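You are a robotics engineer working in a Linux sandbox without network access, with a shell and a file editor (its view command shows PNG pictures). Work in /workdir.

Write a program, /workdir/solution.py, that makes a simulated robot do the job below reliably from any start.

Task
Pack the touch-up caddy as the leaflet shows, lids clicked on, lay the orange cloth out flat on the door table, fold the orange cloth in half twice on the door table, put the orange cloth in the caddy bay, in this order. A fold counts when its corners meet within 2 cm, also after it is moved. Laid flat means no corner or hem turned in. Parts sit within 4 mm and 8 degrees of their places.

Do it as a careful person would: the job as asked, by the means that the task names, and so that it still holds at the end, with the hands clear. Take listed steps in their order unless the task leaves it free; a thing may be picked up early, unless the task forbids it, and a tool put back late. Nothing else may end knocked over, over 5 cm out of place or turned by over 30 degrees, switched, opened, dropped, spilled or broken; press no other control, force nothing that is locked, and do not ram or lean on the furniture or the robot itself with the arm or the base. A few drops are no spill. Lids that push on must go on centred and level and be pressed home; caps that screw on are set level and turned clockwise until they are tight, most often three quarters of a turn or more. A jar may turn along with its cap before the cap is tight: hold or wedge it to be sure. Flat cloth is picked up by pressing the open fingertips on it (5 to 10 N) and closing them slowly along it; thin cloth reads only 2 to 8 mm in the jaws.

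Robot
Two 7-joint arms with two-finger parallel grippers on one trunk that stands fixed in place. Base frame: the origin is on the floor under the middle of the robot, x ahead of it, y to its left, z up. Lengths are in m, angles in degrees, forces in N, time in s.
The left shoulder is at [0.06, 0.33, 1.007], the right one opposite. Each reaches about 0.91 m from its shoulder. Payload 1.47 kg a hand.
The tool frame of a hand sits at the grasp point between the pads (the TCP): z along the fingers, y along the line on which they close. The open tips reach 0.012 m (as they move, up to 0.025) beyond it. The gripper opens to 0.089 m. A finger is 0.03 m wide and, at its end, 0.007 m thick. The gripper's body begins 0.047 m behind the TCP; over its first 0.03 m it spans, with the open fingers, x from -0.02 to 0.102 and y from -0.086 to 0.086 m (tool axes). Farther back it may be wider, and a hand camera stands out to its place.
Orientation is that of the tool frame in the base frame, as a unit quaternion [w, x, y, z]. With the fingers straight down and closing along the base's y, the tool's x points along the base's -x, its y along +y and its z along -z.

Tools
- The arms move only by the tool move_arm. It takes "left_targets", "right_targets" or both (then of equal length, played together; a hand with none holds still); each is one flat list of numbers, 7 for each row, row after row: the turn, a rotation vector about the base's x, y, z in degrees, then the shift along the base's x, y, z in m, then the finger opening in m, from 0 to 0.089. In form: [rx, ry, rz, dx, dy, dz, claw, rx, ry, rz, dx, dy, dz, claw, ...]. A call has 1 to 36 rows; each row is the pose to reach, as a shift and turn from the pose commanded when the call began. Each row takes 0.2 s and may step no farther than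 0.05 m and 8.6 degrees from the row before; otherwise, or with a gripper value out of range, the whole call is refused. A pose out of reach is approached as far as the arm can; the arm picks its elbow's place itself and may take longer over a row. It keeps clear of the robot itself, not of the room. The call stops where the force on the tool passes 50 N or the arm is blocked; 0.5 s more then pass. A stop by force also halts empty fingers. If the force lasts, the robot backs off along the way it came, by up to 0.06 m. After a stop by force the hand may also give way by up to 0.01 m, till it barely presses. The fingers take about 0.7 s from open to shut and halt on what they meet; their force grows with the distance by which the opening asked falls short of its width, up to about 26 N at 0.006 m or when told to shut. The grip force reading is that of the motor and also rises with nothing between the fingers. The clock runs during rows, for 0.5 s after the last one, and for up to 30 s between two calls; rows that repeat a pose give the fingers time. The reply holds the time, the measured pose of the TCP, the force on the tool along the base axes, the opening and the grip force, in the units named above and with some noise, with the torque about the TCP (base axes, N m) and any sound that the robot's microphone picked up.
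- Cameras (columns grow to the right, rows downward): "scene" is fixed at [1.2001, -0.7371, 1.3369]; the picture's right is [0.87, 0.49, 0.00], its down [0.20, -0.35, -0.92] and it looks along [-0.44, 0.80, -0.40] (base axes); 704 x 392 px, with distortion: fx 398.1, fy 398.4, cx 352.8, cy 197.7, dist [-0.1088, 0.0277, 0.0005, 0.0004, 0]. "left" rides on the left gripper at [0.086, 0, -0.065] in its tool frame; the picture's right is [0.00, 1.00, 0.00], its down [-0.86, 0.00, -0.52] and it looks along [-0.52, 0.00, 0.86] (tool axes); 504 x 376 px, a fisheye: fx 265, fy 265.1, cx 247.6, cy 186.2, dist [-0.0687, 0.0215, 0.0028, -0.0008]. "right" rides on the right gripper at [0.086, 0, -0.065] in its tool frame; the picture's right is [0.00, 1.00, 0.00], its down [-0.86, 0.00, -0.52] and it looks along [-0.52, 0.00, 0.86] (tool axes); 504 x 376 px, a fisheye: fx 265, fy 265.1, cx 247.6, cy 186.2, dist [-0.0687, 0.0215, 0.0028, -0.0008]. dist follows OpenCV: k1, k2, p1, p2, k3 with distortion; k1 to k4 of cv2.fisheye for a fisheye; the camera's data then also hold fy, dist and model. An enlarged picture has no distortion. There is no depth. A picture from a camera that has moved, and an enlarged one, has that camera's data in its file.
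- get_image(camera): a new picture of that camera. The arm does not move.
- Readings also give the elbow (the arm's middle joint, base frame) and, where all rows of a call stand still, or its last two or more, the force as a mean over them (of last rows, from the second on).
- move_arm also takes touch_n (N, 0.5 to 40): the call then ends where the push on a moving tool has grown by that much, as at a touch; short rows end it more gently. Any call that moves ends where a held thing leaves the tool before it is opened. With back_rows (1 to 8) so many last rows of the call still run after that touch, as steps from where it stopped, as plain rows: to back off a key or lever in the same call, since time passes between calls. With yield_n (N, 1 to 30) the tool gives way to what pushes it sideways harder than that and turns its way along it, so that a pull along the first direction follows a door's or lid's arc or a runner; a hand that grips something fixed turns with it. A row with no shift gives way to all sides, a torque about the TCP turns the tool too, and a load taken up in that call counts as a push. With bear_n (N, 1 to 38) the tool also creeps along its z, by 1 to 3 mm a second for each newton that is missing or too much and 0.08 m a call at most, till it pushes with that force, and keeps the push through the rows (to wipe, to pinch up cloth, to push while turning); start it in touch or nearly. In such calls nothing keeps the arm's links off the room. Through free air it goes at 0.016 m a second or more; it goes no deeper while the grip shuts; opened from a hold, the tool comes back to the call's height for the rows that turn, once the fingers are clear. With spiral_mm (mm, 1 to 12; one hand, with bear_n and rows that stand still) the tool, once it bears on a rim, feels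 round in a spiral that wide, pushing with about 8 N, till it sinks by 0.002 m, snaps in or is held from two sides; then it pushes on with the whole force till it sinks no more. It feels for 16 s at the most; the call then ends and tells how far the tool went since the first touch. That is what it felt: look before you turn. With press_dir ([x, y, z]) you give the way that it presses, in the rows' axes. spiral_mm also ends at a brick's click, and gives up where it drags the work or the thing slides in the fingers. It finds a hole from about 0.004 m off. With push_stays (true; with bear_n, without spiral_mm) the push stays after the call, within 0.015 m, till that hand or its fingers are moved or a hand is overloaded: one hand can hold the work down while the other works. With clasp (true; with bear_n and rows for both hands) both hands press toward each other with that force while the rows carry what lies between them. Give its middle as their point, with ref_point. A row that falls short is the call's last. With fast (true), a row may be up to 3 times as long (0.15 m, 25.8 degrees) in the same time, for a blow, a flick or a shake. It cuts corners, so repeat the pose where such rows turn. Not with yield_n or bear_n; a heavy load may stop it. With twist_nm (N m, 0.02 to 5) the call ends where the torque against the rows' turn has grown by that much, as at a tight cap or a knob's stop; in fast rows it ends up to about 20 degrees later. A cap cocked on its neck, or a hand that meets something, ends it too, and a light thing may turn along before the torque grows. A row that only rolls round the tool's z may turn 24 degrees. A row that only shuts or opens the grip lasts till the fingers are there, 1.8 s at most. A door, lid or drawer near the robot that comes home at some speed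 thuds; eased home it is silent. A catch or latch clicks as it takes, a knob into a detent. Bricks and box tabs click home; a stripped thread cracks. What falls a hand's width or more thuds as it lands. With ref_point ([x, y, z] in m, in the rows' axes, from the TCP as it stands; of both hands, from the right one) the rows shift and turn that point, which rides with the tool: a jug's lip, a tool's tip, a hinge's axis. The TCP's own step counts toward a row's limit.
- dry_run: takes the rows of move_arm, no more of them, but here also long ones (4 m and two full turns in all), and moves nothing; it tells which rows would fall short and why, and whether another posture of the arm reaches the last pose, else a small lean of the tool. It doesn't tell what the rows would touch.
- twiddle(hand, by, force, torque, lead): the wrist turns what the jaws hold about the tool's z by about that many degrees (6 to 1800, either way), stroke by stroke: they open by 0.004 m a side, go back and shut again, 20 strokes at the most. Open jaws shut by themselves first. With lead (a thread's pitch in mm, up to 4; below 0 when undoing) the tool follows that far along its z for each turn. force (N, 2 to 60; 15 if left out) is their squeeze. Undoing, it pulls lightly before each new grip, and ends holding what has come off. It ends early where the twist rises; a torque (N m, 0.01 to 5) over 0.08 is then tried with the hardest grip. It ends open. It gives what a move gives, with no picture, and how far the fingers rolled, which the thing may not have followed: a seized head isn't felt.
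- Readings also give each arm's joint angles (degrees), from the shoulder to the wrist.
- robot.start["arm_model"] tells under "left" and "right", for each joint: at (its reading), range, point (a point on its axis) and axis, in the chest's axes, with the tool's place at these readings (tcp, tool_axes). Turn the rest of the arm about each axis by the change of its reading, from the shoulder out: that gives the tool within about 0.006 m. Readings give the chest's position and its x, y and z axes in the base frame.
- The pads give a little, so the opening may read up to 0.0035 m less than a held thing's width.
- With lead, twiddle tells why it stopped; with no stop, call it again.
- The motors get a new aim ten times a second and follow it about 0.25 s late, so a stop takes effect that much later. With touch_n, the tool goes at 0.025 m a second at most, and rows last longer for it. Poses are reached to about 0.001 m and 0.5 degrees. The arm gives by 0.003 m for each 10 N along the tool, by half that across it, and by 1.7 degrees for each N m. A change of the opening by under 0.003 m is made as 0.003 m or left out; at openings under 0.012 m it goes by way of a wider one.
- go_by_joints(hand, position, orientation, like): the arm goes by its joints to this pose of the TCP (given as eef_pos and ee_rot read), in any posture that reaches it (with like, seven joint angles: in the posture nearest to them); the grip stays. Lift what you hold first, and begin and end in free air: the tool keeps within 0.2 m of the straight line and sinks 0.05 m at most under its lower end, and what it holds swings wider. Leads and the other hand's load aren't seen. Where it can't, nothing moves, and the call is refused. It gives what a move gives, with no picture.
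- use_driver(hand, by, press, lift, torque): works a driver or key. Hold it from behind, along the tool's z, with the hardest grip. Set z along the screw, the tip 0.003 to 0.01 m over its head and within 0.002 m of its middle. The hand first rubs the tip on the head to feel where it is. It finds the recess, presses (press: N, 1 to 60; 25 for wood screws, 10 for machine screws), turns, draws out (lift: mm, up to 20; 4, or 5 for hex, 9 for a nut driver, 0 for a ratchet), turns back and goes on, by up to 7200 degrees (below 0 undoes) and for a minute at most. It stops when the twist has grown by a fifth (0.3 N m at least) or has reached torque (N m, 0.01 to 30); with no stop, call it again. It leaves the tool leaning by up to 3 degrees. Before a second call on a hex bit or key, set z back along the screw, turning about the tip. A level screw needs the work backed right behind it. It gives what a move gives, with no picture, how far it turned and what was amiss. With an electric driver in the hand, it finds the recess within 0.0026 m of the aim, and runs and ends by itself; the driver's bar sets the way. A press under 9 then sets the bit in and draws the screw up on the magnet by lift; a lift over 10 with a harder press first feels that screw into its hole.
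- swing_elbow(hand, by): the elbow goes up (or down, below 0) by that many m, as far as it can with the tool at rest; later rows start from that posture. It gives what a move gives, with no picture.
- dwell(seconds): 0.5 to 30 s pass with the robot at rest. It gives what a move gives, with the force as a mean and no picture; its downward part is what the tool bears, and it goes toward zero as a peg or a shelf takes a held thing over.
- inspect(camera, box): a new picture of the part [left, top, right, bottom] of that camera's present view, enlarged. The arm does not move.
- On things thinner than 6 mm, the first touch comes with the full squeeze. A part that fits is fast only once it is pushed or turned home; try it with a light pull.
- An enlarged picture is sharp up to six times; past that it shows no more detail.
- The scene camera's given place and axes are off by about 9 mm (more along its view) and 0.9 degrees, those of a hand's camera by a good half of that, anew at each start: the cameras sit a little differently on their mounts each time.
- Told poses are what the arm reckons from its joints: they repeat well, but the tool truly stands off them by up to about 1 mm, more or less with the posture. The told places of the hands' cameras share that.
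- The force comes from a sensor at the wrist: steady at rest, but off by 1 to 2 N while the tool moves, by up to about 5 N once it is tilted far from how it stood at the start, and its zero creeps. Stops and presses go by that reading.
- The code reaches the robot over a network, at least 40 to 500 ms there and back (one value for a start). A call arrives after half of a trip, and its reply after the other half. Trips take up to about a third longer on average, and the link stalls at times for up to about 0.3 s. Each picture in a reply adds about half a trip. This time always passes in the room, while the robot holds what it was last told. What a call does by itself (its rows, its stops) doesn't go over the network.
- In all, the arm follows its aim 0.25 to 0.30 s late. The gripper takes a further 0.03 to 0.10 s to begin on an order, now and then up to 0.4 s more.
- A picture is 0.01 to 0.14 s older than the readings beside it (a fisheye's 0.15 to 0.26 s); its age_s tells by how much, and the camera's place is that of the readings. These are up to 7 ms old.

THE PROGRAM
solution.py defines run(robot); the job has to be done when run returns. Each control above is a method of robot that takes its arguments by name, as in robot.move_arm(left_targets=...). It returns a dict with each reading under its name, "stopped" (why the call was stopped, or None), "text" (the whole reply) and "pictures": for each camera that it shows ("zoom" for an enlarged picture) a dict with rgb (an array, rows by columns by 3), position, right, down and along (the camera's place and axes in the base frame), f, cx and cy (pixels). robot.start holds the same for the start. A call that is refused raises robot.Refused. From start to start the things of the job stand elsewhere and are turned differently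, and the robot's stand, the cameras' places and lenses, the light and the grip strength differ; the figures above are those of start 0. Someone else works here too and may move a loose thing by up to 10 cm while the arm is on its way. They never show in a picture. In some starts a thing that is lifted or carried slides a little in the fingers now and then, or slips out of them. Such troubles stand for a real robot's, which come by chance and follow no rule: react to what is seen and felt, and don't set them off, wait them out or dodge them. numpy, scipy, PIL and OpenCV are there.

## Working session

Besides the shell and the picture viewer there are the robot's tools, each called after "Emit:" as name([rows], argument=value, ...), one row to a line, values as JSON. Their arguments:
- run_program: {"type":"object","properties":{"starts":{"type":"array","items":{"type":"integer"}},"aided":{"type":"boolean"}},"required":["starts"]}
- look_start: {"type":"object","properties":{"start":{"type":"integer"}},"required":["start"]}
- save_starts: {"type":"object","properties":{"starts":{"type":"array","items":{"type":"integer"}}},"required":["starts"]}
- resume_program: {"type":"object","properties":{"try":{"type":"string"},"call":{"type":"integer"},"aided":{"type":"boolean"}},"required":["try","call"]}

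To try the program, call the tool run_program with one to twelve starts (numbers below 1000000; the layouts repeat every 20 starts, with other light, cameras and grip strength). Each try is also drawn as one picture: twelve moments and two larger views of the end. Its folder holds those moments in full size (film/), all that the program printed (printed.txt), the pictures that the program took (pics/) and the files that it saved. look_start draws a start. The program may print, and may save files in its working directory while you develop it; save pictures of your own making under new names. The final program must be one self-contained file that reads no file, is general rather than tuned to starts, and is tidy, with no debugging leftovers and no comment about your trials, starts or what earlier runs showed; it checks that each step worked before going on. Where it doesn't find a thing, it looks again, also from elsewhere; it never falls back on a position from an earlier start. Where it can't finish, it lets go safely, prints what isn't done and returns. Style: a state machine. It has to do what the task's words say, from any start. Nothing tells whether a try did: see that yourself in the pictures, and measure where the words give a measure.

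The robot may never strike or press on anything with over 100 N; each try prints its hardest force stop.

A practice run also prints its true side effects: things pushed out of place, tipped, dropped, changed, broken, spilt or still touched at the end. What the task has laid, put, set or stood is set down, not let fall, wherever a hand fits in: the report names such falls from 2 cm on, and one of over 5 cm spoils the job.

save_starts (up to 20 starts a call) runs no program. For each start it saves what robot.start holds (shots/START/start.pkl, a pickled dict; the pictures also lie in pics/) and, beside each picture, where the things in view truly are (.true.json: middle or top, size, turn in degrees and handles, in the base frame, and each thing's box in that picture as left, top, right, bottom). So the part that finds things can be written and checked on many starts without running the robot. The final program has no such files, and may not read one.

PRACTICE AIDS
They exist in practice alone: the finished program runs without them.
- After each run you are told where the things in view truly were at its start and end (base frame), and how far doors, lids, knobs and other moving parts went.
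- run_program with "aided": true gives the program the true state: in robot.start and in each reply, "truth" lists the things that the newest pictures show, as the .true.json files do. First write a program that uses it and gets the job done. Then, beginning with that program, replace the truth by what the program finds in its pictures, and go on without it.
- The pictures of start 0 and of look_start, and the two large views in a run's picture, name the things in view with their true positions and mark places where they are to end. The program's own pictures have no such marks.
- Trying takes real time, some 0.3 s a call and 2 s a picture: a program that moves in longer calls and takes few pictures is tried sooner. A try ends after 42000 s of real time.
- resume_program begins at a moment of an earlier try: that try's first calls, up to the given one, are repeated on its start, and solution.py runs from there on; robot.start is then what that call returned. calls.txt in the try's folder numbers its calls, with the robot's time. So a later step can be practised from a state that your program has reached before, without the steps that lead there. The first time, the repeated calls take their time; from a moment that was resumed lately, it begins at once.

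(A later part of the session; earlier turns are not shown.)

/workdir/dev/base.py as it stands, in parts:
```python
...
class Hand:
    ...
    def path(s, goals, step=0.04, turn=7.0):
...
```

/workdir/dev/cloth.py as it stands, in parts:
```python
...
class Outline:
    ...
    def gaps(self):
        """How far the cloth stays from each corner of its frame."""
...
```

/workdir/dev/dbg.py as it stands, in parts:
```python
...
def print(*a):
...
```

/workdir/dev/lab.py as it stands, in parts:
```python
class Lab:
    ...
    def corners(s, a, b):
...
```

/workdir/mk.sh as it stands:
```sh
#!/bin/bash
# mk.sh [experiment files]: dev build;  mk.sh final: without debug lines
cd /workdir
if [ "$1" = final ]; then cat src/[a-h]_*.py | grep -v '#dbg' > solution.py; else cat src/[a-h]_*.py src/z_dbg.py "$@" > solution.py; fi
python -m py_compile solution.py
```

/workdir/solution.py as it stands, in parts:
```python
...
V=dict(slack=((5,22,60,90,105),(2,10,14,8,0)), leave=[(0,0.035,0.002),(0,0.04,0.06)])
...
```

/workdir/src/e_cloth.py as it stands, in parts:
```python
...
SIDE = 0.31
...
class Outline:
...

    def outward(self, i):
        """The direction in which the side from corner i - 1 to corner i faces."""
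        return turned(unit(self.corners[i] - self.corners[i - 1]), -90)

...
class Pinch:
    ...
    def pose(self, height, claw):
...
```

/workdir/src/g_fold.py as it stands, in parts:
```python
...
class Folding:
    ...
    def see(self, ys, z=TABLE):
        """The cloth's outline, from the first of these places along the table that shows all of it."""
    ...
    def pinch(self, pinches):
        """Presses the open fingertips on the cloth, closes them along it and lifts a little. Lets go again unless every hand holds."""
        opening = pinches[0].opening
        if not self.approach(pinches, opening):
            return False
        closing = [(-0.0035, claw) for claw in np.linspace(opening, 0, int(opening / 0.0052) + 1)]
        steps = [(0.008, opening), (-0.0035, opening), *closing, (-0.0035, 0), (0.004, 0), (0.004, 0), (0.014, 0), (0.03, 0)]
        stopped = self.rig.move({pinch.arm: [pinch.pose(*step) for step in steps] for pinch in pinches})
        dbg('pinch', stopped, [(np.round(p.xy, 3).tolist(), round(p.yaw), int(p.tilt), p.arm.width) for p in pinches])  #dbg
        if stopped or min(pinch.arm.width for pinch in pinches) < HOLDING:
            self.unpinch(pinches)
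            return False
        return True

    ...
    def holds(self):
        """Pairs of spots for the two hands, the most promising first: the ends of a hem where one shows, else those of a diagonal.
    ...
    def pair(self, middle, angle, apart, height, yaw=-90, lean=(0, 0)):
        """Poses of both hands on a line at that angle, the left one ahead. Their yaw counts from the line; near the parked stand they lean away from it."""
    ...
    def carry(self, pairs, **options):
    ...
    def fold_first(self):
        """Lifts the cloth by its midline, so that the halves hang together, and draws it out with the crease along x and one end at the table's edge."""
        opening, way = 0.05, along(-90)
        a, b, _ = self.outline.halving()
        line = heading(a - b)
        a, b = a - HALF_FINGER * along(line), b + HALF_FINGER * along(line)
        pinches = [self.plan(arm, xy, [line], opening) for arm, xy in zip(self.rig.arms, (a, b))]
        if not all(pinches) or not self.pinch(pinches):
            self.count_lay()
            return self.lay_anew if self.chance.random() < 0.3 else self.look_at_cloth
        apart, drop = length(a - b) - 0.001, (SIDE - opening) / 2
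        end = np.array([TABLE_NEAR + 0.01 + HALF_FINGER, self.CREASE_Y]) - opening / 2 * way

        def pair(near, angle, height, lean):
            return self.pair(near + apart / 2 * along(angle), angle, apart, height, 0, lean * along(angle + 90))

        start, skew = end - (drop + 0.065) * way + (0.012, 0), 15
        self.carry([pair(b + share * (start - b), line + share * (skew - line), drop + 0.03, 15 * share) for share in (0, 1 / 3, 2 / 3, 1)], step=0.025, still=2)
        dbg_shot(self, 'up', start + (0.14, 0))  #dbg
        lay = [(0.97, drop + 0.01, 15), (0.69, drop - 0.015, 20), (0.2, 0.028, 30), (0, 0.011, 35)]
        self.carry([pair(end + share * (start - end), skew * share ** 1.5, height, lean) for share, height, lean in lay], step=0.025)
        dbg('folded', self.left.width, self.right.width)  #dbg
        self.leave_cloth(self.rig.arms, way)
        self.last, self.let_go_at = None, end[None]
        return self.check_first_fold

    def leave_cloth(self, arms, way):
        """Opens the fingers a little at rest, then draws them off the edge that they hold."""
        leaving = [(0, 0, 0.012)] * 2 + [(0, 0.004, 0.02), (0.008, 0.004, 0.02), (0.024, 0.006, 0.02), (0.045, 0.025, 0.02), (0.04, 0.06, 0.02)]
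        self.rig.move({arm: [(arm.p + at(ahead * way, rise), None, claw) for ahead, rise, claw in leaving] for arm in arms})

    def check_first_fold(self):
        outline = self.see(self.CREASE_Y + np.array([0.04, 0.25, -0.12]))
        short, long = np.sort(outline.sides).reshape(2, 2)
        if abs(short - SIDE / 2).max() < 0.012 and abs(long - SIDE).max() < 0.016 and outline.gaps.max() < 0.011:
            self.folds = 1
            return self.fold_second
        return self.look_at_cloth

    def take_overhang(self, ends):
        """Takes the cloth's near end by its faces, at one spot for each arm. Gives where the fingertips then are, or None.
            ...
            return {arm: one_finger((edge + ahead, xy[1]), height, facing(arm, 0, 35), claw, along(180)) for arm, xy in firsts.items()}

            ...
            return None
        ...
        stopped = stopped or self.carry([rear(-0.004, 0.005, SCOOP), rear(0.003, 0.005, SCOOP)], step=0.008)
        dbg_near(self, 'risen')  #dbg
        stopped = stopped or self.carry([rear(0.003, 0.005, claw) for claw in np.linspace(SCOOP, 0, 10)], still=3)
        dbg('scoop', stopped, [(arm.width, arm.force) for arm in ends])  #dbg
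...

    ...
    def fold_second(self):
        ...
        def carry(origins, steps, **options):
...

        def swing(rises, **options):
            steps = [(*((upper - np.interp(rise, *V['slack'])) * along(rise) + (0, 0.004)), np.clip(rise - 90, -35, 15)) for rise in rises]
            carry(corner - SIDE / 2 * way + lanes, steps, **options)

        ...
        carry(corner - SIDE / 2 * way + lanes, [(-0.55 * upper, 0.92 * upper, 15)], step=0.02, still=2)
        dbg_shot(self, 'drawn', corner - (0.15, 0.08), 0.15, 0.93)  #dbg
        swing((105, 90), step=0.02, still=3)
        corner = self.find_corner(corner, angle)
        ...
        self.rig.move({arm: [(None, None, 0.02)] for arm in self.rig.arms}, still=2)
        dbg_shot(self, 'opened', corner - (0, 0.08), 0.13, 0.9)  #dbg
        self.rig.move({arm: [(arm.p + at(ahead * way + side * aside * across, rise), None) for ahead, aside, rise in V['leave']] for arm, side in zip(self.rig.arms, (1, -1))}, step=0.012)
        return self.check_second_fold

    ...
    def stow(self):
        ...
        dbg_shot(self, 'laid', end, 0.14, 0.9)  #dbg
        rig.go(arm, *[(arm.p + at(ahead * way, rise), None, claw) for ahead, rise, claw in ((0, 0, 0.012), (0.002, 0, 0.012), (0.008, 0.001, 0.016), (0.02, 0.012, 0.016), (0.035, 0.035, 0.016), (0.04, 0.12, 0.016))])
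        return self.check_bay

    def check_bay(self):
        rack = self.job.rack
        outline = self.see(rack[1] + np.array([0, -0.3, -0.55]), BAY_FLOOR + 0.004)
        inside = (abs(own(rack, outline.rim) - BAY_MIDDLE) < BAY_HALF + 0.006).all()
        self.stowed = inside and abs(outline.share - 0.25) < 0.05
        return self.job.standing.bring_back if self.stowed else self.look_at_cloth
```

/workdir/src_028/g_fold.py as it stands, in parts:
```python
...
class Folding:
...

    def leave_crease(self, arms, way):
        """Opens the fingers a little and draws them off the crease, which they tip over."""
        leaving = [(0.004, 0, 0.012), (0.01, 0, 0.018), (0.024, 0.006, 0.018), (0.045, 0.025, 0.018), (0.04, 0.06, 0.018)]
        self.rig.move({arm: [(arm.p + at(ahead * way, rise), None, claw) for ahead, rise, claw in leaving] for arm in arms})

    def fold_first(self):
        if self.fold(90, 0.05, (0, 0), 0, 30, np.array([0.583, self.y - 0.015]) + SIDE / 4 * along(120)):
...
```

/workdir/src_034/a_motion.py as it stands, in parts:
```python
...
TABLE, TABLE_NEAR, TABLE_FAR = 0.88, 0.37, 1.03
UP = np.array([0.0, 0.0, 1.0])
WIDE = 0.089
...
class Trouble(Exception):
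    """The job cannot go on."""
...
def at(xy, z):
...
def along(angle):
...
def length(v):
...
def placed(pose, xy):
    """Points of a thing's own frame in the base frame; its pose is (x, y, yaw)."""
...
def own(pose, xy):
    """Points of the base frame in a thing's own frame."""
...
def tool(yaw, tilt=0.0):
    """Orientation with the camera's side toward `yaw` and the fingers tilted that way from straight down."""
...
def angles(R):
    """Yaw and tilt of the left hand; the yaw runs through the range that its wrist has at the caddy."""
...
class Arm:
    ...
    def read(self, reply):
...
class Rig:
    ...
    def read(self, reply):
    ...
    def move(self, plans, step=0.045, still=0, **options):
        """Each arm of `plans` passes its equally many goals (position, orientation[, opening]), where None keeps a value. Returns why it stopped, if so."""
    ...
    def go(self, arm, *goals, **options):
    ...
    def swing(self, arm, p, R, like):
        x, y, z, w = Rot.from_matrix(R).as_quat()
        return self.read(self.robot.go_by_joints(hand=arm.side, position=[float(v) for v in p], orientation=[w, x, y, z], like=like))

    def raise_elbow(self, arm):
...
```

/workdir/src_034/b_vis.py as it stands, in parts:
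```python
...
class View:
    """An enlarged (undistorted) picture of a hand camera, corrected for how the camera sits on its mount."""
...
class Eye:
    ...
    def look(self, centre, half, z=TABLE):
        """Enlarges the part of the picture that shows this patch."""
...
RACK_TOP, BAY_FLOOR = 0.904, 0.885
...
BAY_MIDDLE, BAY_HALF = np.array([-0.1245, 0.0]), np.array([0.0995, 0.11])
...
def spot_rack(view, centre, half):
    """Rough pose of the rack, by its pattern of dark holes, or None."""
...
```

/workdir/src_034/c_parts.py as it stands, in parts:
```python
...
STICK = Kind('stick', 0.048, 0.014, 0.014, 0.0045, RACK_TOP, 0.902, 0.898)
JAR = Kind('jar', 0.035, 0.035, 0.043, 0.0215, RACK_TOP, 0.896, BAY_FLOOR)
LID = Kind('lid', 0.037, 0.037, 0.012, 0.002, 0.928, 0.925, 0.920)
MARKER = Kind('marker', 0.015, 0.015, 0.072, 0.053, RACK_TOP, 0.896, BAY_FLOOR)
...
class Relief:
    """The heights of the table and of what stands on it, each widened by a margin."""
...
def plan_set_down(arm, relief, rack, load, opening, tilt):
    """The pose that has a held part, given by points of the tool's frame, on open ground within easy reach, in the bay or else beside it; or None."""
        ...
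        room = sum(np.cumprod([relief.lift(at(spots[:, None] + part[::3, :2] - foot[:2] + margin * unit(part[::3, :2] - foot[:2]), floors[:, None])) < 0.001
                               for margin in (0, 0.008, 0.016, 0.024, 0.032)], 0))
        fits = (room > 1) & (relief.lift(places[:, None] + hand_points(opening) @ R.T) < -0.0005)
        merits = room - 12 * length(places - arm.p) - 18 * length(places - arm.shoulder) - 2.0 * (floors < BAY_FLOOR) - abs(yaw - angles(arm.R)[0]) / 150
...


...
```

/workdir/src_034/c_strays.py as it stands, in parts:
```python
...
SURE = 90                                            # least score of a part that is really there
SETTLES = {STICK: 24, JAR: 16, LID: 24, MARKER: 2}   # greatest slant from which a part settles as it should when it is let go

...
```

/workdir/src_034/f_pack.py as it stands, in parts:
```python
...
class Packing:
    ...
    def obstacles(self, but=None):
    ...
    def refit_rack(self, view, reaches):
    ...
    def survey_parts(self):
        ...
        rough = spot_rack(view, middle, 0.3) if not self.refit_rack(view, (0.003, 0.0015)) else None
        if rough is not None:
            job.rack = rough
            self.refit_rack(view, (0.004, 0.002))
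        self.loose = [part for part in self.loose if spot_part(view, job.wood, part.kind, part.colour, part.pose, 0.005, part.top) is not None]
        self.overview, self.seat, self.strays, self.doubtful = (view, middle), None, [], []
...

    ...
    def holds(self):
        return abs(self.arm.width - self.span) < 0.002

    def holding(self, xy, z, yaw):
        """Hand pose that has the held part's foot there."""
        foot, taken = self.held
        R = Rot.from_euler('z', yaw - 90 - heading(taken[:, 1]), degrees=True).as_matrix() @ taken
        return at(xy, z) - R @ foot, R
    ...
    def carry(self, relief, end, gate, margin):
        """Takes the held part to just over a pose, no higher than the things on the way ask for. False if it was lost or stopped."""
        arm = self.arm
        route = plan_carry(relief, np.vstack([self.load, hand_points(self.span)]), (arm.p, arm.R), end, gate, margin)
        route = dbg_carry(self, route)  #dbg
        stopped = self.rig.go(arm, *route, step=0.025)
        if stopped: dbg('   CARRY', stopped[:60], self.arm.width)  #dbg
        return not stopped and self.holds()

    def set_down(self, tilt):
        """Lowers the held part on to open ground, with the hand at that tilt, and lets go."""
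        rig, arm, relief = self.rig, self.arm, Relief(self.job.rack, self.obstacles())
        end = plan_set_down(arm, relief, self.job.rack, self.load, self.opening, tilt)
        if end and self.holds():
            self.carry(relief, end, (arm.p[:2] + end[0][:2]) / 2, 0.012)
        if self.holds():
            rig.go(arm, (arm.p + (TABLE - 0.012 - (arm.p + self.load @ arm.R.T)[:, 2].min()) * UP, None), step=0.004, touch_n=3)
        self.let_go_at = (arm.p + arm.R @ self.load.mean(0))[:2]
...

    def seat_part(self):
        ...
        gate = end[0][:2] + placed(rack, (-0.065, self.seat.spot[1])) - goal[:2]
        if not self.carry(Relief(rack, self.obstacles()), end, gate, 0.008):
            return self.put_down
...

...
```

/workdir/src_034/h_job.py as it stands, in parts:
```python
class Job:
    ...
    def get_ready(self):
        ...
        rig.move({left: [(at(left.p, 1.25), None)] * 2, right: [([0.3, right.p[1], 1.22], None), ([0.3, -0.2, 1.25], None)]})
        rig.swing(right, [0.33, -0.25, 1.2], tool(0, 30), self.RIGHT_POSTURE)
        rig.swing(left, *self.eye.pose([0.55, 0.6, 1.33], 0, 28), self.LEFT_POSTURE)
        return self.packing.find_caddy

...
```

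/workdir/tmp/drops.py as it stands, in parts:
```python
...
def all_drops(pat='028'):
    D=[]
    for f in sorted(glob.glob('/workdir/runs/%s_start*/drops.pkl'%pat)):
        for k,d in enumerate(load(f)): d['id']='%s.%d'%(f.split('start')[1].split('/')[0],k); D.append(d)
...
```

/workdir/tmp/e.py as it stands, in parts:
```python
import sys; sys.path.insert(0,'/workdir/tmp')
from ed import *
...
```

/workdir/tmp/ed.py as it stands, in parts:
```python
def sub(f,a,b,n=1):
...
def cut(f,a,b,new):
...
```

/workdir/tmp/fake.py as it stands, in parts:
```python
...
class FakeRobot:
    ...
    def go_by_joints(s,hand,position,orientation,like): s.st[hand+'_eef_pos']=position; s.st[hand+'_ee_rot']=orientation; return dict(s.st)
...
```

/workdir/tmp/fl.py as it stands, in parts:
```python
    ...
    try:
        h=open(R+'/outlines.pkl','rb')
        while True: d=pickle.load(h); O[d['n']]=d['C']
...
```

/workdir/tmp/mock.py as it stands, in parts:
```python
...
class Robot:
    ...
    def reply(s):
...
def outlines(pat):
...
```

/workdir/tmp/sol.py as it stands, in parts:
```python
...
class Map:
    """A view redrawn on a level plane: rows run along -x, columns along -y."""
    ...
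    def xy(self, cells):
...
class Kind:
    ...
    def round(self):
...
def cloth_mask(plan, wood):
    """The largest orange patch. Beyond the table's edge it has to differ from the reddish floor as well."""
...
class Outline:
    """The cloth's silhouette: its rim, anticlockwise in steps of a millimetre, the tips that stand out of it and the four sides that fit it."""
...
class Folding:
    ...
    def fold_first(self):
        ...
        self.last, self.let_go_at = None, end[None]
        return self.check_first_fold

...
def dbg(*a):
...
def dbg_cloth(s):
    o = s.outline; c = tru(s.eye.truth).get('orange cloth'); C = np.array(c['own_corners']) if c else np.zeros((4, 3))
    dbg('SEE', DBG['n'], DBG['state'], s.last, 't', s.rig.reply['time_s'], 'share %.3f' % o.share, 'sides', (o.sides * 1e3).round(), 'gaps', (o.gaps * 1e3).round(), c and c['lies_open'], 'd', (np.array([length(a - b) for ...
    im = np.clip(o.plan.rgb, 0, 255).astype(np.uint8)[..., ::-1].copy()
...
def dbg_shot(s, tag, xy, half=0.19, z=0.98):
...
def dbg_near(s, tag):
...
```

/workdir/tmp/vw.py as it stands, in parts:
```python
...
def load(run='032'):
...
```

```bash
cd /workdir; awk '/== jar sage 102/{f=1} f' runs/034_start213/log.txt | head -22 | cut -c1-210; awk '$1>102 && $1<150' runs/034_start213/joints.txt | sed 's/array//' | cut -c1-200 | head -16
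```

```text
== jar sage 102.7
   at [0.471 0.612 0.097] room 0.0063 0 3 0.0 15 ([0.47, 0.612, 0.906], 90.0, 0)
   held False 0.0349 [ 0.098 -0.1   -0.436] [-0.2 -0.1  0.6]
   PUT DOWN 0.0301
   set down (array([0.589, 0.614, 0.931]), array([15.,  3.]), array([64.056, 65.452, 26.849])) False
  elbow left [-69.8, 7.7, 25.1, 78.2, 14.3, 77.4, -46.5]
  -> [-57.8, 7.3, 11.5, 78.0, 16.5, 77.9, -47.7]
   rack [-0.546 -0.679  0.163] 0.24
   rack [-0.288  0.005  0.331] 0.84
loose 0 doubt [('lid', 'black', array([0.565, 0.747, 0.   ])), ('lid', 'black', array([0.565, 0.611, 0.   ])), ('lid', 'black', array([0.565, 0.679, 0.   ])), ('jar', 'white', array([0.507, 0.745, 0.   ])), ('j
    find lid black (595, array([0.565, 0.746, 0.902]), 47) (583, array([0.565, 0.747, 0.891]), 0) (-1132, array([0.69 , 0.749, 0.928]), 0) (-1133, array([0.69 , 0.679, 0.928]), 0) (-1131, array([0.691, 0.609, 0
    find lid black (735, array([0.566, 0.747, 0.893]), 10) (728, array([0.566, 0.747, 0.891]), 0) (-556, array([0.69 , 0.749, 0.928]), 0) (-555, array([0.69 , 0.679, 0.928]), 0) (-531, array([0.691, 0.609, 0.92
   EXAMINED lid black [0.566 0.747 0.891] [0. 0. 1.] loose ([0.565, 0.747, 0.891], 90.0, 0)
    find lid black (614, array([0.566, 0.613, 0.901]), 48) (584, array([0.566, 0.611, 0.891]), 0) (-1132, array([0.69 , 0.749, 0.928]), 0) (-1133, array([0.69 , 0.679, 0.928]), 0) (-1131, array([0.691, 0.609, 0
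    find lid black (741, array([0.566, 0.611, 0.892]), 7) (732, array([0.566, 0.611, 0.891]), 0) (-532, array([0.69 , 0.749, 0.928]), 0) (-550, array([0.69 , 0.679, 0.928]), 0) (-556, array([0.691, 0.609, 0.928
   EXAMINED lid black [0.566 0.611 0.891] [0. 0. 1.] loose ([0.566, 0.611, 0.891], 90.0, 0)
    find lid black (525, array([0.566, 0.68 , 0.903]), 56) (506, array([0.565, 0.679, 0.891]), 0) (-1132, array([0.69 , 0.749, 0.928]), 0) (-1133, array([0.69 , 0.679, 0.928]), 0) (-1131, array([0.691, 0.609, 0
    find lid black (703, array([0.566, 0.679, 0.892]), 7) (694, array([0.565, 0.679, 0.891]), 0) (-550, array([0.69 , 0.749, 0.928]), 0) (-556, array([0.69 , 0.679, 0.928]), 0) (-552, array([0.691, 0.609, 0.928
   EXAMINED lid black [0.565 0.679 0.891] [0. 0. 1.] loose ([0.566, 0.679, 0.891], 90.0, 0)
    find jar white (1011, array([0.506, 0.746, 0.921]), 7) (989, array([0.506, 0.747, 0.906]), 0) (-970, array([0.691, 0.609, 0.906]), 0)
    find jar white (-378, array([0.646, 0.679, 0.906]), 5) (-379, array([0.645, 0.679, 0.906]), 0) (-892, array([0.691, 0.609, 0.906]), 0)
    find jar white (1039, array([0.506, 0.747, 0.907]), 6) (1034, array([0.505, 0.747, 0.906]), 0) (-386, array([0.691, 0.609, 0.906]), 0)
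102.7 check_rack ('l', ([0.655, 0.742, 1.012]), [-49, 33, 16, 75, 5, 48, -30]) 
106.4 take_part ('l', ([0.427, 0.6  , 1.012]), [-55, -21, 14, 139, 28, 39, -44]) 
109.1 take_part ('l', ([0.47 , 0.611, 0.959]), [-57, 4, 23, 115, -1, 59, -19]) 
111.2 take_part ('l', ([0.47 , 0.611, 0.93 ]), [-57, 6, 22, 117, -1, 54, -19]) 
113.2 take_part ('l', ([0.47 , 0.611, 0.931]), [-57, 5, 22, 118, -1, 54, -19]) 
118.3 seat_part ('l', ([0.653, 0.68 , 0.958]), [-40, 49, 21, 50, -15, 81, -10]) 
120.5 put_down ('l', ([0.654, 0.679, 0.989]), [-39, 50, 21, 43, -15, 86, -11]) 
123.0 survey_parts ('l', ([0.494, 0.699, 1.194]), [-70, 8, 25, 78, 14, 77, -46]) 
129.3 examine ('l', ([0.589, 0.592, 1.032]), [-46, 4, 18, 112, 12, 38, -26]) 
131.9 examine ('l', ([0.529, 0.672, 1.033]), [-52, 3, 12, 112, 19, 42, -41]) 
134.6 examine ('l', ([0.589, 0.752, 1.031]), [-51, 22, 11, 87, 14, 48, -40]) 
137.7 examine ('l', ([0.5  , 0.659, 1.032]), [-52, -3, 11, 118, 22, 42, -44]) 
140.2 examine ('l', ([0.44 , 0.74 , 1.033]), [-57, 1, 4, 113, 26, 48, -57]) 
142.8 examine ('l', ([0.5  , 0.819, 1.032]), [-58, 20, 6, 88, 21, 52, -53]) 
147.6 examine ('l', ([0.59 , 0.592, 1.032]), [-41, 4, 13, 112, 13, 38, -26]) 
```

```bash
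cd /workdir; cat > tmp/fc.py <<'E'
import sys,glob,pickle,numpy as np
sys.path.insert(0,'/workdir/tmp'); import sol as S
for R in sorted(sum([glob.glob('/workdir/runs/%s_start*'%r) for r in sys.argv[2:]],[])):
    try: L=[l.split() for l in open(R+'/log.txt') if l.startswith('SEE')]; h=open(R+'/outlines.pkl','rb')
    except OSError: continue
    O={}
    while True:
        try: d=pickle.load(h); O[d['n']]=d
        except EOFError: break
    for l in L:
        if l[2]!=sys.argv[1]: continue
        d=O[int(l[1])]; p=S.Map.__new__(S.Map); p.rgb=d['rgb'].astype(np.float32); p.origin=d['origin']; p.cell=.001
        p.grid=p.xy(np.dstack(np.indices(p.rgb.shape[:2])[::-1])); p.seen=np.ones(p.rgb.shape[:2],bool)
        o=S.Outline(p,S.cloth_mask(p,d['wood'])); C=d['C']; k=(o.corners@(1,1)).argmax()
        D=np.linalg.norm(C[:,None]-C,axis=2); sp=D.max() if l[2]!='check_first_fold' else np.sort(D,1)[:,1].max()
        print(R[-12:].replace('_start',' '),l[1].rjust(2),'S %3d'%(sp*1e3),'share %.3f'%o.share,'sides(far,left,near,right)',np.roll(o.sides*1e3,-k).round().astype(int),'gaps(FL,NL,NR,FR)',np.roll(o.gaps*1e3,-k).round().astype(int),'box',(np.ptp(o.rim,axis=0)*1e3).round().astype(int))
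E
./mk.sh; cp solution.py tmp/sol.py; python tmp/fc.py check_second_fold 031 033 034 035 036 | sed 's/sides(far,left,near,right)//; s/gaps(FL,NL,NR,FR)//' | sort -k5 -n; echo; python tmp/fc.py check_bay 022 033 034 | sed 's/sides(far,left,near,right)//; s/gaps(FL,NL,NR,FR)//' | sort -k5 -n; echo;  python tmp/fc.py check_first_fold 033 034 | sed 's/sides(far,left,near,right)//; s/gaps(FL,NL,NR,FR)//' | sort -k5 -n
```

```text
036 200  9 S   5 share 0.262  [158 160 157 155]  [2 4 1 2] box [162 159]
/031 23  9 S  11 share 0.266  [157 159 159 160]  [4 0 2 2] box [173 171]
033 119 13 S  15 share 0.261  [159 152 156 164]  [4 1 2 4] box [167 178]
033 114 14 S  16 share 0.266  [158 161 161 156]  [5 6 2 5] box [164 164]
033 113 19 S  23 share 0.268  [160 162 161 157]  [9 1 2 5] box [163 163]
034 210 16 S  27 share 0.271  [161 168 161 159]  [13  6  2 10] box [171 168]
034 200 12 S  28 share 0.277  [157 171 157 167]  [6 3 1 4] box [172 159]
034 206 15 S  29 share 0.278  [157 169 160 169]  [ 6  2  3 10] box [170 162]
034 215 15 S  29 share 0.277  [158 168 158 167]  [3 2 2 6] box [177 167]
034 204 21 S  30 share 0.279  [156 168 161 169]  [5 2 2 5] box [170 162]
034 216 17 S  31 share 0.281  [157 172 161 167]  [2 5 4 3] box [173 164]
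034 209 28 S  32 share 0.281  [154 173 162 167]  [5 5 2 2] box [172 161]
035 200  7 S  32 share 0.278  [156 169 158 169]  [4 2 3 5] box [173 161]
033 116 19 S  33 share 0.277  [164 179 156 157]  [18  2  3  4] box [178 172]
034 200 27 S  33 share 0.278  [154 168 160 168]  [7 3 2 2] box [171 162]
034 216 33 S  33 share 0.281  [158 171 158 167]  [5 2 3 3] box [174 163]
034 213 18 S  34 share 0.278  [157 171 158 165]  [4 3 2 5] box [174 165]
034 202 22 S  35 share 0.283  [157 174 160 168]  [6 3 3 3] box [174 162]
034 206 40 S  40 share 0.283  [155 176 159 169]  [7 2 2 4] box [179 166]
034 212 15 S 166 share 0.280  [154 177 160 165]  [6 4 2 7] box [175 161]

033 114 20 S  10 share 0.256  [155 158 152 158]  [6 2 6 4] box [162 164]
033 119 19 S  16 share 0.259  [158 156 155 157]  [4 1 2 4] box [160 167]
033 113 25 S  17 share 0.253  [154 157 157 154]  [1 2 3 3] box [158 160]
034 210 22 S  30 share 0.276  [168 155 173 161]  [ 6  1 14 13] box [162 175]
034 206 21 S  38 share 0.265  [171 150 156 164]  [ 2  1  4 19] box [161 173]
034 213 24 S  40 share 0.286  [179 155 173 161]  [ 5  2 12  9] box [165 183]
034 200 33 S  41 share 0.270  [167 157 167 148]  [4 2 1 3] box [157 171]
034 215 21 S  41 share 0.280  [176 154 169 158]  [3 2 2 7] box [158 176]
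034 216 39 S  70 share 0.265  [166 147 171 152]  [4 3 3 2] box [153 173]
034 204 27 S 161 share 0.293  [183 226 201 194]  [44 80 16 12] box [193 227]

034 200  5 S   2 share 0.512  [155 317 154 312]  [6 4 2 4] box [317 160]
034 209 21 S   3 share 0.524  [158 319 158 315]  [6 5 3 3] box [319 161]
033 119  7 S   4 share 0.511  [156 317 154 309]  [6 5 2 2] box [318 162]
034 213 11 S   4 share 0.516  [155 315 159 311]  [4 5 1 2] box [316 162]
034 202 15 S   5 share 0.515  [157 315 157 313]  [7 6 1 2] box [316 161]
034 206  8 S   5 share 0.516  [158 319 154 311]  [11  7  1  1] box [318 160]
034 215  8 S   7 share 0.516  [158 319 156 310]  [8 4 2 2] box [319 162]
034 216 10 S   7 share 0.521  [159 316 158 313]  [7 5 3 3] box [320 163]
034 208  9 S   9 share 0.515  [158 323 155 310]  [12  6  2  1] box [321 161]
033 114  8 S  10 share 0.524  [159 320 157 315]  [4 5 2 2] box [320 160]
034 201 14 S  10 share 0.516  [155 316 158 315]  [4 6 3 2] box [317 161]
034 216 26 S  10 share 0.526  [158 324 158 311]  [6 6 3 2] box [323 162]
033 113 13 S  11 share 0.525  [156 325 156 320]  [10  4  2 11] box [325 160]
034 201 17 S  12 share 0.491  [155 291 158 307]  [2 2 9 3] box [310 163]
033 116 13 S  13 share 0.519  [158 324 155 309]  [7 6 2 1] box [322 161]
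034 210  9 S  16 share 0.518  [154 319 159 314]  [5 8 2 3] box [318 162]
034 204 14 S  17 share 0.519  [163 317 152 312]  [7 5 3 2] box [316 163]
034 212  8 S  20 share 0.521  [157 318 156 314]  [4 8 1 1] box [320 160]
034 201  8 S  21 share 0.508  [140 332 160 314]  [15  7  2  3] box [330 160]
033 124 21 S  22 share 0.525  [155 330 158 316]  [18  6  6  7] box [330 158]
034 206 33 S  25 share 0.514  [157 318 157 307]  [10  8  0  1] box [318 162]
034 200 20 S  28 share 0.522  [158 321 157 315]  [7 5 2 2] box [321 161]
033 126 15 S  34 share 0.520  [157 329 158 304]  [ 7 18  2  4] box [326 169]
```

```bash
cd /workdir; python tmp/fl.py 034 204 212 206 216 201 | grep -E "==|^flat| up |check_first" | cut -c1-110 | grep -v "^--" | head -32; cat > tmp/c1.py <<'E'
import pickle,numpy as np,cv2
out=[]
for R,n in (('034_start204',14),('034_start212',8),('034_start206',33),('034_start200',20),('034_start210',9),('034_start200',5),('034_start209',21),('034_start216',26)):
    h=open('/workdir/runs/'+R+'/outlines.pkl','rb')
    while True:
        d=pickle.load(h)
        if d['n']==n: break
    im=d['rgb'][...,::-1]; a=im[:85,:85]; b=im[-85:,:85]
    t=cv2.resize(np.vstack([a,b]),None,fx=2,fy=2,interpolation=cv2.INTER_CUBIC); cv2.putText(t,R[-3:]+' %d'%n,(3,175),0,.5,(255,255,255)); out.append(t)
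cv2.imwrite('/workdir/tmp/z.png',np.hstack(out))
E
python tmp/c1.py
```

```text
== 204
flat                       733 278 1 | 419 267 1 | 423 -38 1 | 727 -26 13
13 up 2 2                  695 383 18 | 686 382 21 | 390 307 20 | 405 292 23
14 check_first_fold S=313  696 243 1 | 689 241 2 | 383 241 2 | 395 228 1
== 212
flat                       424 -102 1 | 733 -104 3 | 734 207 4 | 426 211 1
7 up 2 2                   390 300 25 | 393 295 19 | 695 366 19 | 692 375 22
8 check_first_fold S=315   379 237 3 | 395 225 1 | 694 240 2 | 692 241 3
== 206
flat                       423 -41 2 | 733 -47 6 | 733 267 5 | 424 268 1
7 up 2 2                   390 301 25 | 392 295 18 | 696 365 20 | 687 363 23
8 check_first_fold S=316   381 237 3 | 378 240 1 | 694 237 1 | 689 239 1
flat                       419 -44 1 | 729 -40 10 | 727 268 7 | 424 267 1
32 up 2 2                  381 311 23 | 392 301 21 | 691 371 21 | 682 374 21
33 check_first_fold S=317  374 239 1 | 394 223 1 | 691 237 1 | 685 239 1
== 216
flat                       744 -34 1 | 720 269 3 | 420 257 1 | 438 -59 1
9 up 19 19                 400 300 19 | 692 376 23 | 699 379 22 | 393 303 21
10 check_first_fold S=316  387 240 1 | 694 234 1 | 699 239 1 | 383 242 1
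flat                       734 -43 1 | 735 269 9 | 427 282 1 | 420 -31 1
25 up 19 19                391 287 17 | 692 368 19 | 696 380 19 | 407 295 25
26 check_first_fold S=322  375 240 1 | 694 241 1 | 697 241 4 | 385 242 1
== 201
flat                       735 -50 1 | 733 256 2 | 434 264 6 | 423 -43 1
7 up 21 21                 386 294 19 | 685 357 4 | 695 390 40 | 409 295 21
8 check_first_fold S=329   370 240 1 | 681 223 1 | 699 221 10 | 391 242 2
flat                       734 -47 2 | 733 262 1 | 423 257 7 | 428 -49 1
13 up 21 21                392 298 19 | 693 378 17 | 689 389 22 | 400 302 26
14 check_first_fold S=315  380 241 1 | 695 239 1 | 692 236 11 | 386 240 3
17 check_first_fold S=303  363 237 -20 | 657 249 1 | 654 245 12 | 354 237 -15
```

View /workdir/tmp/z.png

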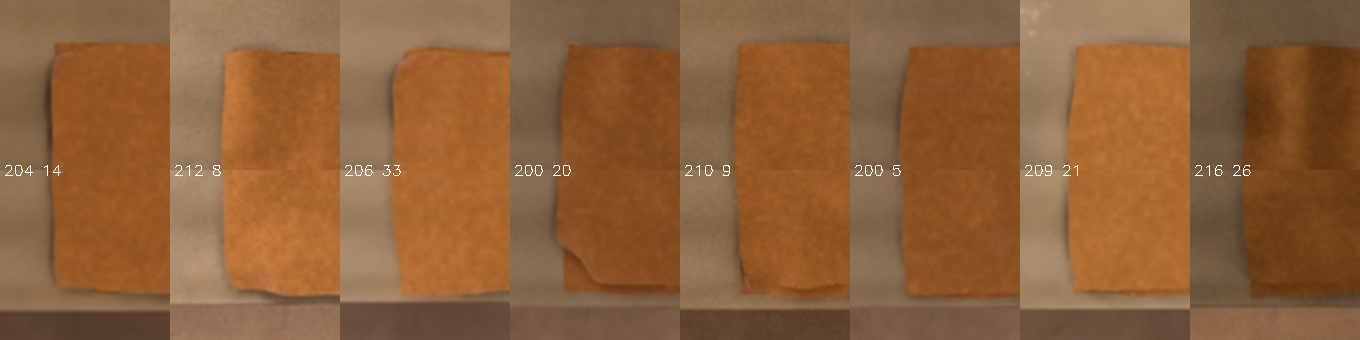

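```bash
cd /workdir
sed -n 62,150p src/b_vis.py
```

```text
        """Enlarges the part of the picture that shows this patch."""
        patch = at(np.asarray(centre[:2]) + np.array([(a, b) for a in (-1, 0, 1) for b in (-1, 0, 1)]) * half, z)
        d = ((patch - self.arm.p) @ self.arm.R - CAMERA_PLACE) @ CAMERA_AXES
        lens = self.rig.robot.start['pictures']['left']
        size = np.array(lens['rgb'].shape[1::-1])
        angle = np.arccos(unit(d)[:, 2:])
        pixels = [lens['cx'], lens['cy']] + lens['f'] * unit(d[:, :2]) * angle * (1 + lens['dist'][0] * angle ** 2)
        low, high = np.clip(pixels.min(0) - 6, 0, size - 40), np.clip(pixels.max(0) + 6, 40, size)
        reply = self.rig.robot.inspect(camera='left', box=[int(v) for v in (*low, *high)])
        self.truth = reply.get('truth')  #dbg
        return View(reply['pictures']['zoom'], self.mount)


# ---------------------------------------------------------------- the caddy

RACK_TOP, BAY_FLOOR = 0.904, 0.885
PITCH = 0.07
SLOT_X, STRIP_X, MARKER_Y = 0.045, 0.0295, 0.035
BAY_MIDDLE, BAY_HALF = np.array([-0.1245, 0.0]), np.array([0.0995, 0.11])


def circle(centre, radius, count):
    normals = along(np.arange(count) * 360 / count + 5)
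    return np.hstack([centre + radius * normals, normals])


def rectangle(centre, half):
    rows = []
    for axis in (0, 1):
        normal, side = np.eye(2)[axis], np.eye(2)[1 - axis] * half
        for sign in (-1, 1):
            rows += [[*(centre + sign * normal * half + s * side), *(sign * normal)] for s in np.linspace(-0.7, 0.7, 2 + int(half[1 - axis] / 0.004))]
    return np.array(rows)


COLUMNS = -PITCH, 0.0, PITCH
RACK_RIMS = np.vstack([circle([0, y], 0.01825, 32) for y in COLUMNS] + [circle([0, MARKER_Y], 0.0076, 16)]
                      + [rectangle([SLOT_X, y], [0.008, 0.025]) for y in COLUMNS]
                      + [rectangle([STRIP_X, y], [0.0045, 0.025]) for y in COLUMNS])


def spot_rack(view, centre, half):
    """Rough pose of the rack, by its pattern of dark holes, or None."""
    plan = Map(view, centre, half, RACK_TOP, 0.002)
    light = cv2.GaussianBlur(tints(plan.rgb)[..., 2], (0, 0), 1)
    offsets = -0.002 * np.moveaxis(np.indices((141, 141)) - 70, 0, -1)
    best = 0.6, None
    for yaw in range(-45, 46, 3):
        x, y = np.moveaxis(turned(offsets, -yaw), -1, 0)
        dark = (np.hypot(x, wrap(y, PITCH)) < 0.018) | (np.hypot(x, y - MARKER_Y) < 0.008)
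        area = (abs(x) < 0.023) & (abs(y) < 0.104)
        pattern = np.where(area, dark[area].mean() - dark, 0).astype(np.float32)
        weights = area.astype(np.float32) / area.sum()
        spread = cv2.filter2D(light ** 2, -1, weights) - cv2.filter2D(light, -1, weights) ** 2
        match = cv2.filter2D(light, -1, pattern / area.sum()) / np.sqrt(np.maximum(spread, 0.01)) / pattern[area].std()
        if match.max() > best[0]:
            best = match.max(), np.array([*plan.grid.reshape(-1, 2)[match.argmax()], yaw])
    return best[1]


def find_edges(view, rims, pose, z, reach):
    """Pixels of the strongest edges across the rims (rows of point and normal), and which of them were found."""
    steps = np.arange(-reach, reach, 0.0001)
    points = at(placed(pose, rims[:, None, :2] + steps[:, None] * rims[:, None, 2:]), z)
    colours = view.colours(points)
    strength = length(gaussian_filter1d(colours, 3, axis=1, order=1))
    best = strength.argmax(1)
    found = (best > 0) & (best < len(steps) - 1) & (strength.max(1) > 0.6) & (colours.max(2).min(1) > 0)
    return view.pixels(points[np.arange(len(best)), best]), found


def fit_rims(pictures, mount, rims, pose, z, reaches, free_mount=False):
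    """Fits the pose of rims at height z, and on request the camera's mount, to the pictures. Also gives the share of the rims that agree."""
    spread = np.repeat([0.004, 0.008], 3)

    def views(guess):
        return [View(picture, guess[3:] * spread if free_mount else mount) for picture in pictures]

    def misses(guess):
        gaps = [((turned(view.points(pixels, z) - guess[:2], -guess[2]) - rims[:, :2]) * rims[:, 2:]).sum(1)[found]
                for view, (pixels, found) in zip(views(guess), edges)]
        return np.concatenate([*gaps, 0.0003 * guess[3:], [1e-5 * (guess[2] - pose[2])]]) / 0.0003

    fitted = np.r_[pose, mount / spread] if free_mount else np.array(pose, float)
    for reach in reaches:
        edges = [find_edges(view, rims, fitted[:3], z, reach) for view in views(fitted)]
        fitted = least_squares(misses, fitted, loss='cauchy', f_scale=reach / 0.001, x_scale='jac', max_nfev=40).x
    agreeing = (abs(misses(fitted)) < 2.5).sum() / len(rims) / len(pictures)
    return fitted[:3], fitted[3:] * spread if free_mount else mount, agreeing
```

```bash
cd /workdir; cat > tmp/e.py <<'E'
import sys; sys.path.insert(0,'/workdir/tmp')
from ed import *
G='g_fold.py'
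# fold 1: shallow touch-down
sub(G,"""        start, skew = end - (drop + 0.065) * way + (0.012, 0), 15
        self.carry([pair(b + share * (start - b), line + share * (skew - line), drop + 0.03, 15 * share) for share in (0, 1 / 3, 2 / 3, 1)], step=0.025, still=2)""",
"""        start, skew = end - 0.205 * way + (0.006, 0), 12
        self.carry([pair(b + share * (start - b), line + share * (skew - line), drop + 0.028, 15 * share) for share in (0, 1 / 3, 2 / 3, 1)], step=0.025, still=1)""")
sub(G,"""        lay = [(0.97, drop + 0.01, 15), (0.69, drop - 0.015, 20), (0.2, 0.028, 30), (0, 0.011, 35)]
        self.carry([pair(end + share * (start - end), skew * share ** 1.5, height, lean) for share, height, lean in lay], step=0.025)
        dbg('folded', self.left.width, self.right.width)  #dbg
        self.leave_cloth(self.rig.arms, way)
""","""        lay = [(1, drop + 0.017, 15), (0.52, drop, 15), (0.36, drop - 0.018, 18), (0.2, 0.07, 24), (0.08, 0.028, 30), (0, 0.011, 35)]   # a steep touch-down tucks corners under
        self.carry([pair(end + share * (start - end), skew * share ** 2, height, lean) for share, height, lean in lay], step=0.025)
        dbg('folded', self.left.width, self.right.width)  #dbg
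        self.leave_crease(self.rig.arms, way)
""")
cut(G,"    def leave_cloth(","    def check_first_fold(",'''    def leave_crease(self, arms, way):
        """Opens the fingers a little at rest, then draws them off the crease that they hold, which they tip over."""
        leaving = [(0, 0, 0.012)] * 2 + [(0.003, 0.002, 0.018), (0.009, 0.003, 0.018), (0.022, 0.01, 0.018), (0.036, 0.034, 0.018), (0.04, 0.08, 0.018)]
        self.rig.move({arm: [(arm.p + at(ahead * way, rise), None, claw) for ahead, rise, claw in leaving] for arm in arms})

''')
sub(G,"""        rig.go(arm, *[(arm.p + at(ahead * way, rise), None, claw) for ahead, rise, claw in ((0, 0, 0.012), (0.002, 0, 0.012), (0.008, 0.001, 0.016), (0.02, 0.012, 0.016), (0.035, 0.035, 0.016), (0.04, 0.12, 0.016))])
""","""        self.leave_crease([arm], way)
""")
# fold 2
sub(G,"""        def swing(rises, **options):
            steps = [(*((upper - np.interp(rise, *V['slack'])) * along(rise) + (0, 0.004)), np.clip(rise - 90, -35, 15)) for rise in rises]
""","""        def swing(rises, **options):   # with some slack, or the crease would roll past the middle
            slacks = np.interp(rises, (5, 22, 60, 90, 105), (0.002, 0.01, 0.014, 0.008, 0))
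            steps = [(*((upper - slack) * along(rise) + (0, 0.004)), np.clip(rise - 90, -35, 15)) for rise, slack in zip(rises, slacks)]
""")
sub(G,"""        dbg_shot(self, 'opened', corner - (0, 0.08), 0.13, 0.9)  #dbg
        self.rig.move({arm: [(arm.p + at(ahead * way + side * aside * across, rise), None) for ahead, aside, rise in V['leave']] for arm, side in zip(self.rig.arms, (1, -1))}, step=0.012)
""","""        sideways = zip(self.rig.arms, (across, -across))
        self.rig.move({arm: [(arm.p + at(0.035 * side, 0.002), None), (arm.p + at(0.04 * side, 0.06), None)] for arm, side in sideways}, step=0.012)
""")
sub(G,"        dbg_shot(self, 'drawn', corner - (0.15, 0.08), 0.15, 0.93)  #dbg\n","")
sub(G,"        dbg_near(self, 'risen')  #dbg\n","")
sub(G,"""        outline = self.see(self.CREASE_Y + np.array([0.04, 0.25, -0.12]))
        if abs(outline.sides - SIDE / 2).max() < 0.016 and outline.gaps.max() < 0.016:
            self.folds = 2
            return self.take_folded
        return self.look_at_cloth

    # ---- into the bay
""","""        if self.see(self.CREASE_Y + np.array([0.04, 0.25, -0.12]), TABLE + 0.004).is_quartered():
            self.folds = 2
            return self.find_bay
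        return self.look_at_cloth

    # ---- into the bay

    def follow_caddy(self):
        \"\"\"Sees by the row of lids whether the caddy has been moved.\"\"\"
        job = self.job
        for aside in (0, -0.1, 0.1):
            self.rig.go(self.left, (*self.eye.pose(at(job.rack[:2] + (-0.08, aside), 1.3), 0, 26), WIDE), still=1)
            rack = spot_rack(self.eye.look(job.rack, 0.22), job.rack, 0.22, LID.home + LID.height)
            dbg('caddy', rack, job.rack)  #dbg
            if rack is not None:
                job.rack = rack if length(placed(rack, BAY_MIDDLE) - placed(job.rack, BAY_MIDDLE)) > 0.008 else job.rack
                return

    def find_bay(self):
        self.follow_caddy()
        return self.take_folded
""")
sub(G,"""        rack = self.job.rack
        outline = self.see(rack[1] + np.array([0, -0.3, -0.55]), BAY_FLOOR + 0.004)
        inside = (abs(own(rack, outline.rim) - BAY_MIDDLE) < BAY_HALF + 0.006).all()
        self.stowed = inside and abs(outline.share - 0.25) < 0.05
""","""        self.follow_caddy()
        rack = self.job.rack
        outline = self.see(rack[1] + np.array([0, -0.3, -0.55]), BAY_FLOOR + 0.004)
        self.stowed = outline.is_quartered() and (abs(own(rack, outline.rim) - BAY_MIDDLE) < BAY_HALF + 0.004).all()
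""")
sub(G,"steps = [(0.008, opening), (-0.0035, opening), *closing,","steps = [*[(height, opening) for height in (0.02, 0.011, 0.004, -0.0035)], *closing,")
sub('e_cloth.py','''    def outward(self, i):''','''    def is_quartered(self):
        """Whether the cloth lies in four layers of which none stands out."""
        return 0.235 < self.share < 0.2655 and abs(self.sides - SIDE / 2).max() < 0.0105 and self.gaps.max() < 0.013

    def outward(self, i):''')
sub('b_vis.py','''def spot_rack(view, centre, half):
    """Rough pose of the rack, by its pattern of dark holes, or None."""
    plan = Map(view, centre, half, RACK_TOP, 0.002)''','''def spot_rack(view, centre, half, z=RACK_TOP):
    """Rough pose of the rack, by its pattern of dark holes or of lids at height z, or None."""
    plan = Map(view, centre, half, z, 0.002)''')
# tolerant swing
sub('a_motion.py','''        x, y, z, w = Rot.from_matrix(R).as_quat()
        return self.read(self.robot.go_by_joints(hand=arm.side, position=[float(v) for v in p], orientation=[w, x, y, z], like=like))
''','''        """Goes to a pose in the posture nearest to these joint angles. False if the robot finds no way there."""
        x, y, z, w = Rot.from_matrix(R).as_quat()
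        try:
            return not self.read(self.robot.go_by_joints(hand=arm.side, position=[float(v) for v in p], orientation=[w, x, y, z], like=like))
        except self.robot.Refused:
            dbg('  swing refused', arm.side, arm.joints)  #dbg
            return False
''')
sub('h_job.py','''        rig.swing(right, [0.33, -0.25, 1.2], tool(0, 30), self.RIGHT_POSTURE)
        rig.swing(left, *self.eye.pose([0.55, 0.6, 1.33], 0, 28), self.LEFT_POSTURE)
''','''        for arm, (p, R), posture in ((right, ([0.33, -0.25, 1.2], tool(0, 30)), self.RIGHT_POSTURE), (left, self.eye.pose([0.55, 0.6, 1.33], 0, 28), self.LEFT_POSTURE)):
            if not any(rig.swing(arm, p + rise * UP, R, posture) for rise in (0, 0.04, 0.08)):
                raise Trouble(f'the {arm.side} hand cannot be turned')
''')
# packing
P='f_pack.py'
sub(P,'''        return abs(self.arm.width - self.span) < 0.002
''','''        return abs(self.arm.width - self.span) < 0.002

    def is_loaded(self):
        """Whether anything is between the fingers, even if it has slid."""
        return self.arm.width > self.arm.claw + 0.002
''')
sub(P,'''False if it was lost or stopped."""
        arm = self.arm
''','''False if it slid or was stopped."""
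        arm, width = self.arm, self.arm.width
''')
sub(P,'''        stopped = self.rig.go(arm, *route, step=0.025)
        if stopped: dbg('   CARRY', stopped[:60], self.arm.width)  #dbg
        return not stopped and self.holds()
''','''        for leg in (route[:-5], route[-5:]):
            if self.rig.go(arm, *leg, step=0.025) or abs(arm.width - width) > 0.002:
                dbg('   CARRY', str(self.rig.reply['stopped'])[:60], self.arm.width, arm.p)  #dbg
                return False
        return True
''')
sub(P,'''        """Lowers the held part on to open ground, with the hand at that tilt, and lets go."""
        rig, arm, relief = self.rig, self.arm, Relief(self.job.rack, self.obstacles())
        end = plan_set_down(arm, relief, self.job.rack, self.load, self.opening, tilt)
        if end and self.holds():
            self.carry(relief, end, (arm.p[:2] + end[0][:2]) / 2, 0.012)
        if self.holds():
''','''        """Lowers the held part on to open ground, with the hand as near that tilt as there is room for, and lets go."""
        rig, arm, relief = self.rig, self.arm, Relief(self.job.rack, self.obstacles())
        tilts = np.linspace(tilt, angles(arm.R)[1], 2 + int(abs(tilt - angles(arm.R)[1]) / 6)) if self.is_loaded() else ()
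        end = next(filter(None, (plan_set_down(arm, relief, self.job.rack, self.load, self.opening, tilt) for tilt in tilts)), None)
        if end:
            self.carry(relief, end, (arm.p[:2] + end[0][:2]) / 2, 0.012 if self.holds() else 0.026)
        if self.is_loaded():
''')
sub(P,"end, gate, 0.008):","end, gate, 0.016 if kind in (JAR, MARKER) else 0.008):   # a tall part may hang lower after a slip")
sub(P,'''        if rough is not None:
            job.rack = rough
            self.refit_rack(view, (0.004, 0.002))
''','''        if rough is not None:
            job.rack = rough
            self.refit_rack(view, (0.004, 0.002))
''')
sub('c_parts.py',"for margin in (0, 0.008, 0.016, 0.024, 0.032)], 0))\n        fits = (room > 1)","for margin in np.arange(-0.016, 0.033, 0.008)], 0))\n        fits = (room > 3)")
sub('c_strays.py',"SETTLES = {STICK: 24, JAR: 16, LID: 24, MARKER: 2}","SETTLES = {STICK: 24, JAR: 16, LID: 44, MARKER: 2}")
E
python tmp/e.py && ./mk.sh && cp solution.py tmp/sol.py && cat > tmp/pk.py <<'E'
import sys,glob,json,numpy as np,cv2
sys.path.insert(0,'/workdir/tmp'); import sol as S
for R in ('033_start114','033_start119','034_start213'):
    fs=sorted(glob.glob('/workdir/runs/%s/pics/*zoom*.png'%R))[-14:]
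    for f in fs:
        j=json.load(open(f[:-4]+'.json')); pic={k:(np.array(v) if isinstance(v,list) else v) for k,v in j.items()}; pic['rgb']=cv2.imread(f)[...,::-1]
        if not (pic['position'][2]>1.25 and pic['position'][1]>.45 and pic['position'][0]<.8): continue
        v=S.View(pic,np.zeros(6)); c=np.array([.66,pic['position'][1]])
        print(R,f[-14:],pic['position'],S.spot_rack(v,c,.22,.932))
E
python tmp/pk.py; grep -h "^rack" runs/033_start114/log.txt runs/033_start119/log.txt | cut -c1-60
```

```text
033_start114 s/363_zoom.png [0.52  0.681 1.361] [0.654 0.677 0.   ]
033_start114 s/364_zoom.png [0.52  0.681 1.361] None
033_start119 s/387_zoom.png [0.521 0.681 1.36 ] [0.65  0.681 3.   ]
033_start119 s/388_zoom.png [0.521 0.681 1.36 ] None
034_start213 s/662_zoom.png [0.52  0.681 1.36 ] [0.686 0.677 3.   ]
034_start213 s/663_zoom.png [0.52  0.681 1.36 ] None
rack [ 0.655  0.68  -0.053] [-0.003  0.001  0.003  0.001  0.
rack [0.654 0.681 0.233] [ 0.     0.001  0.004  0.007  0.005
```

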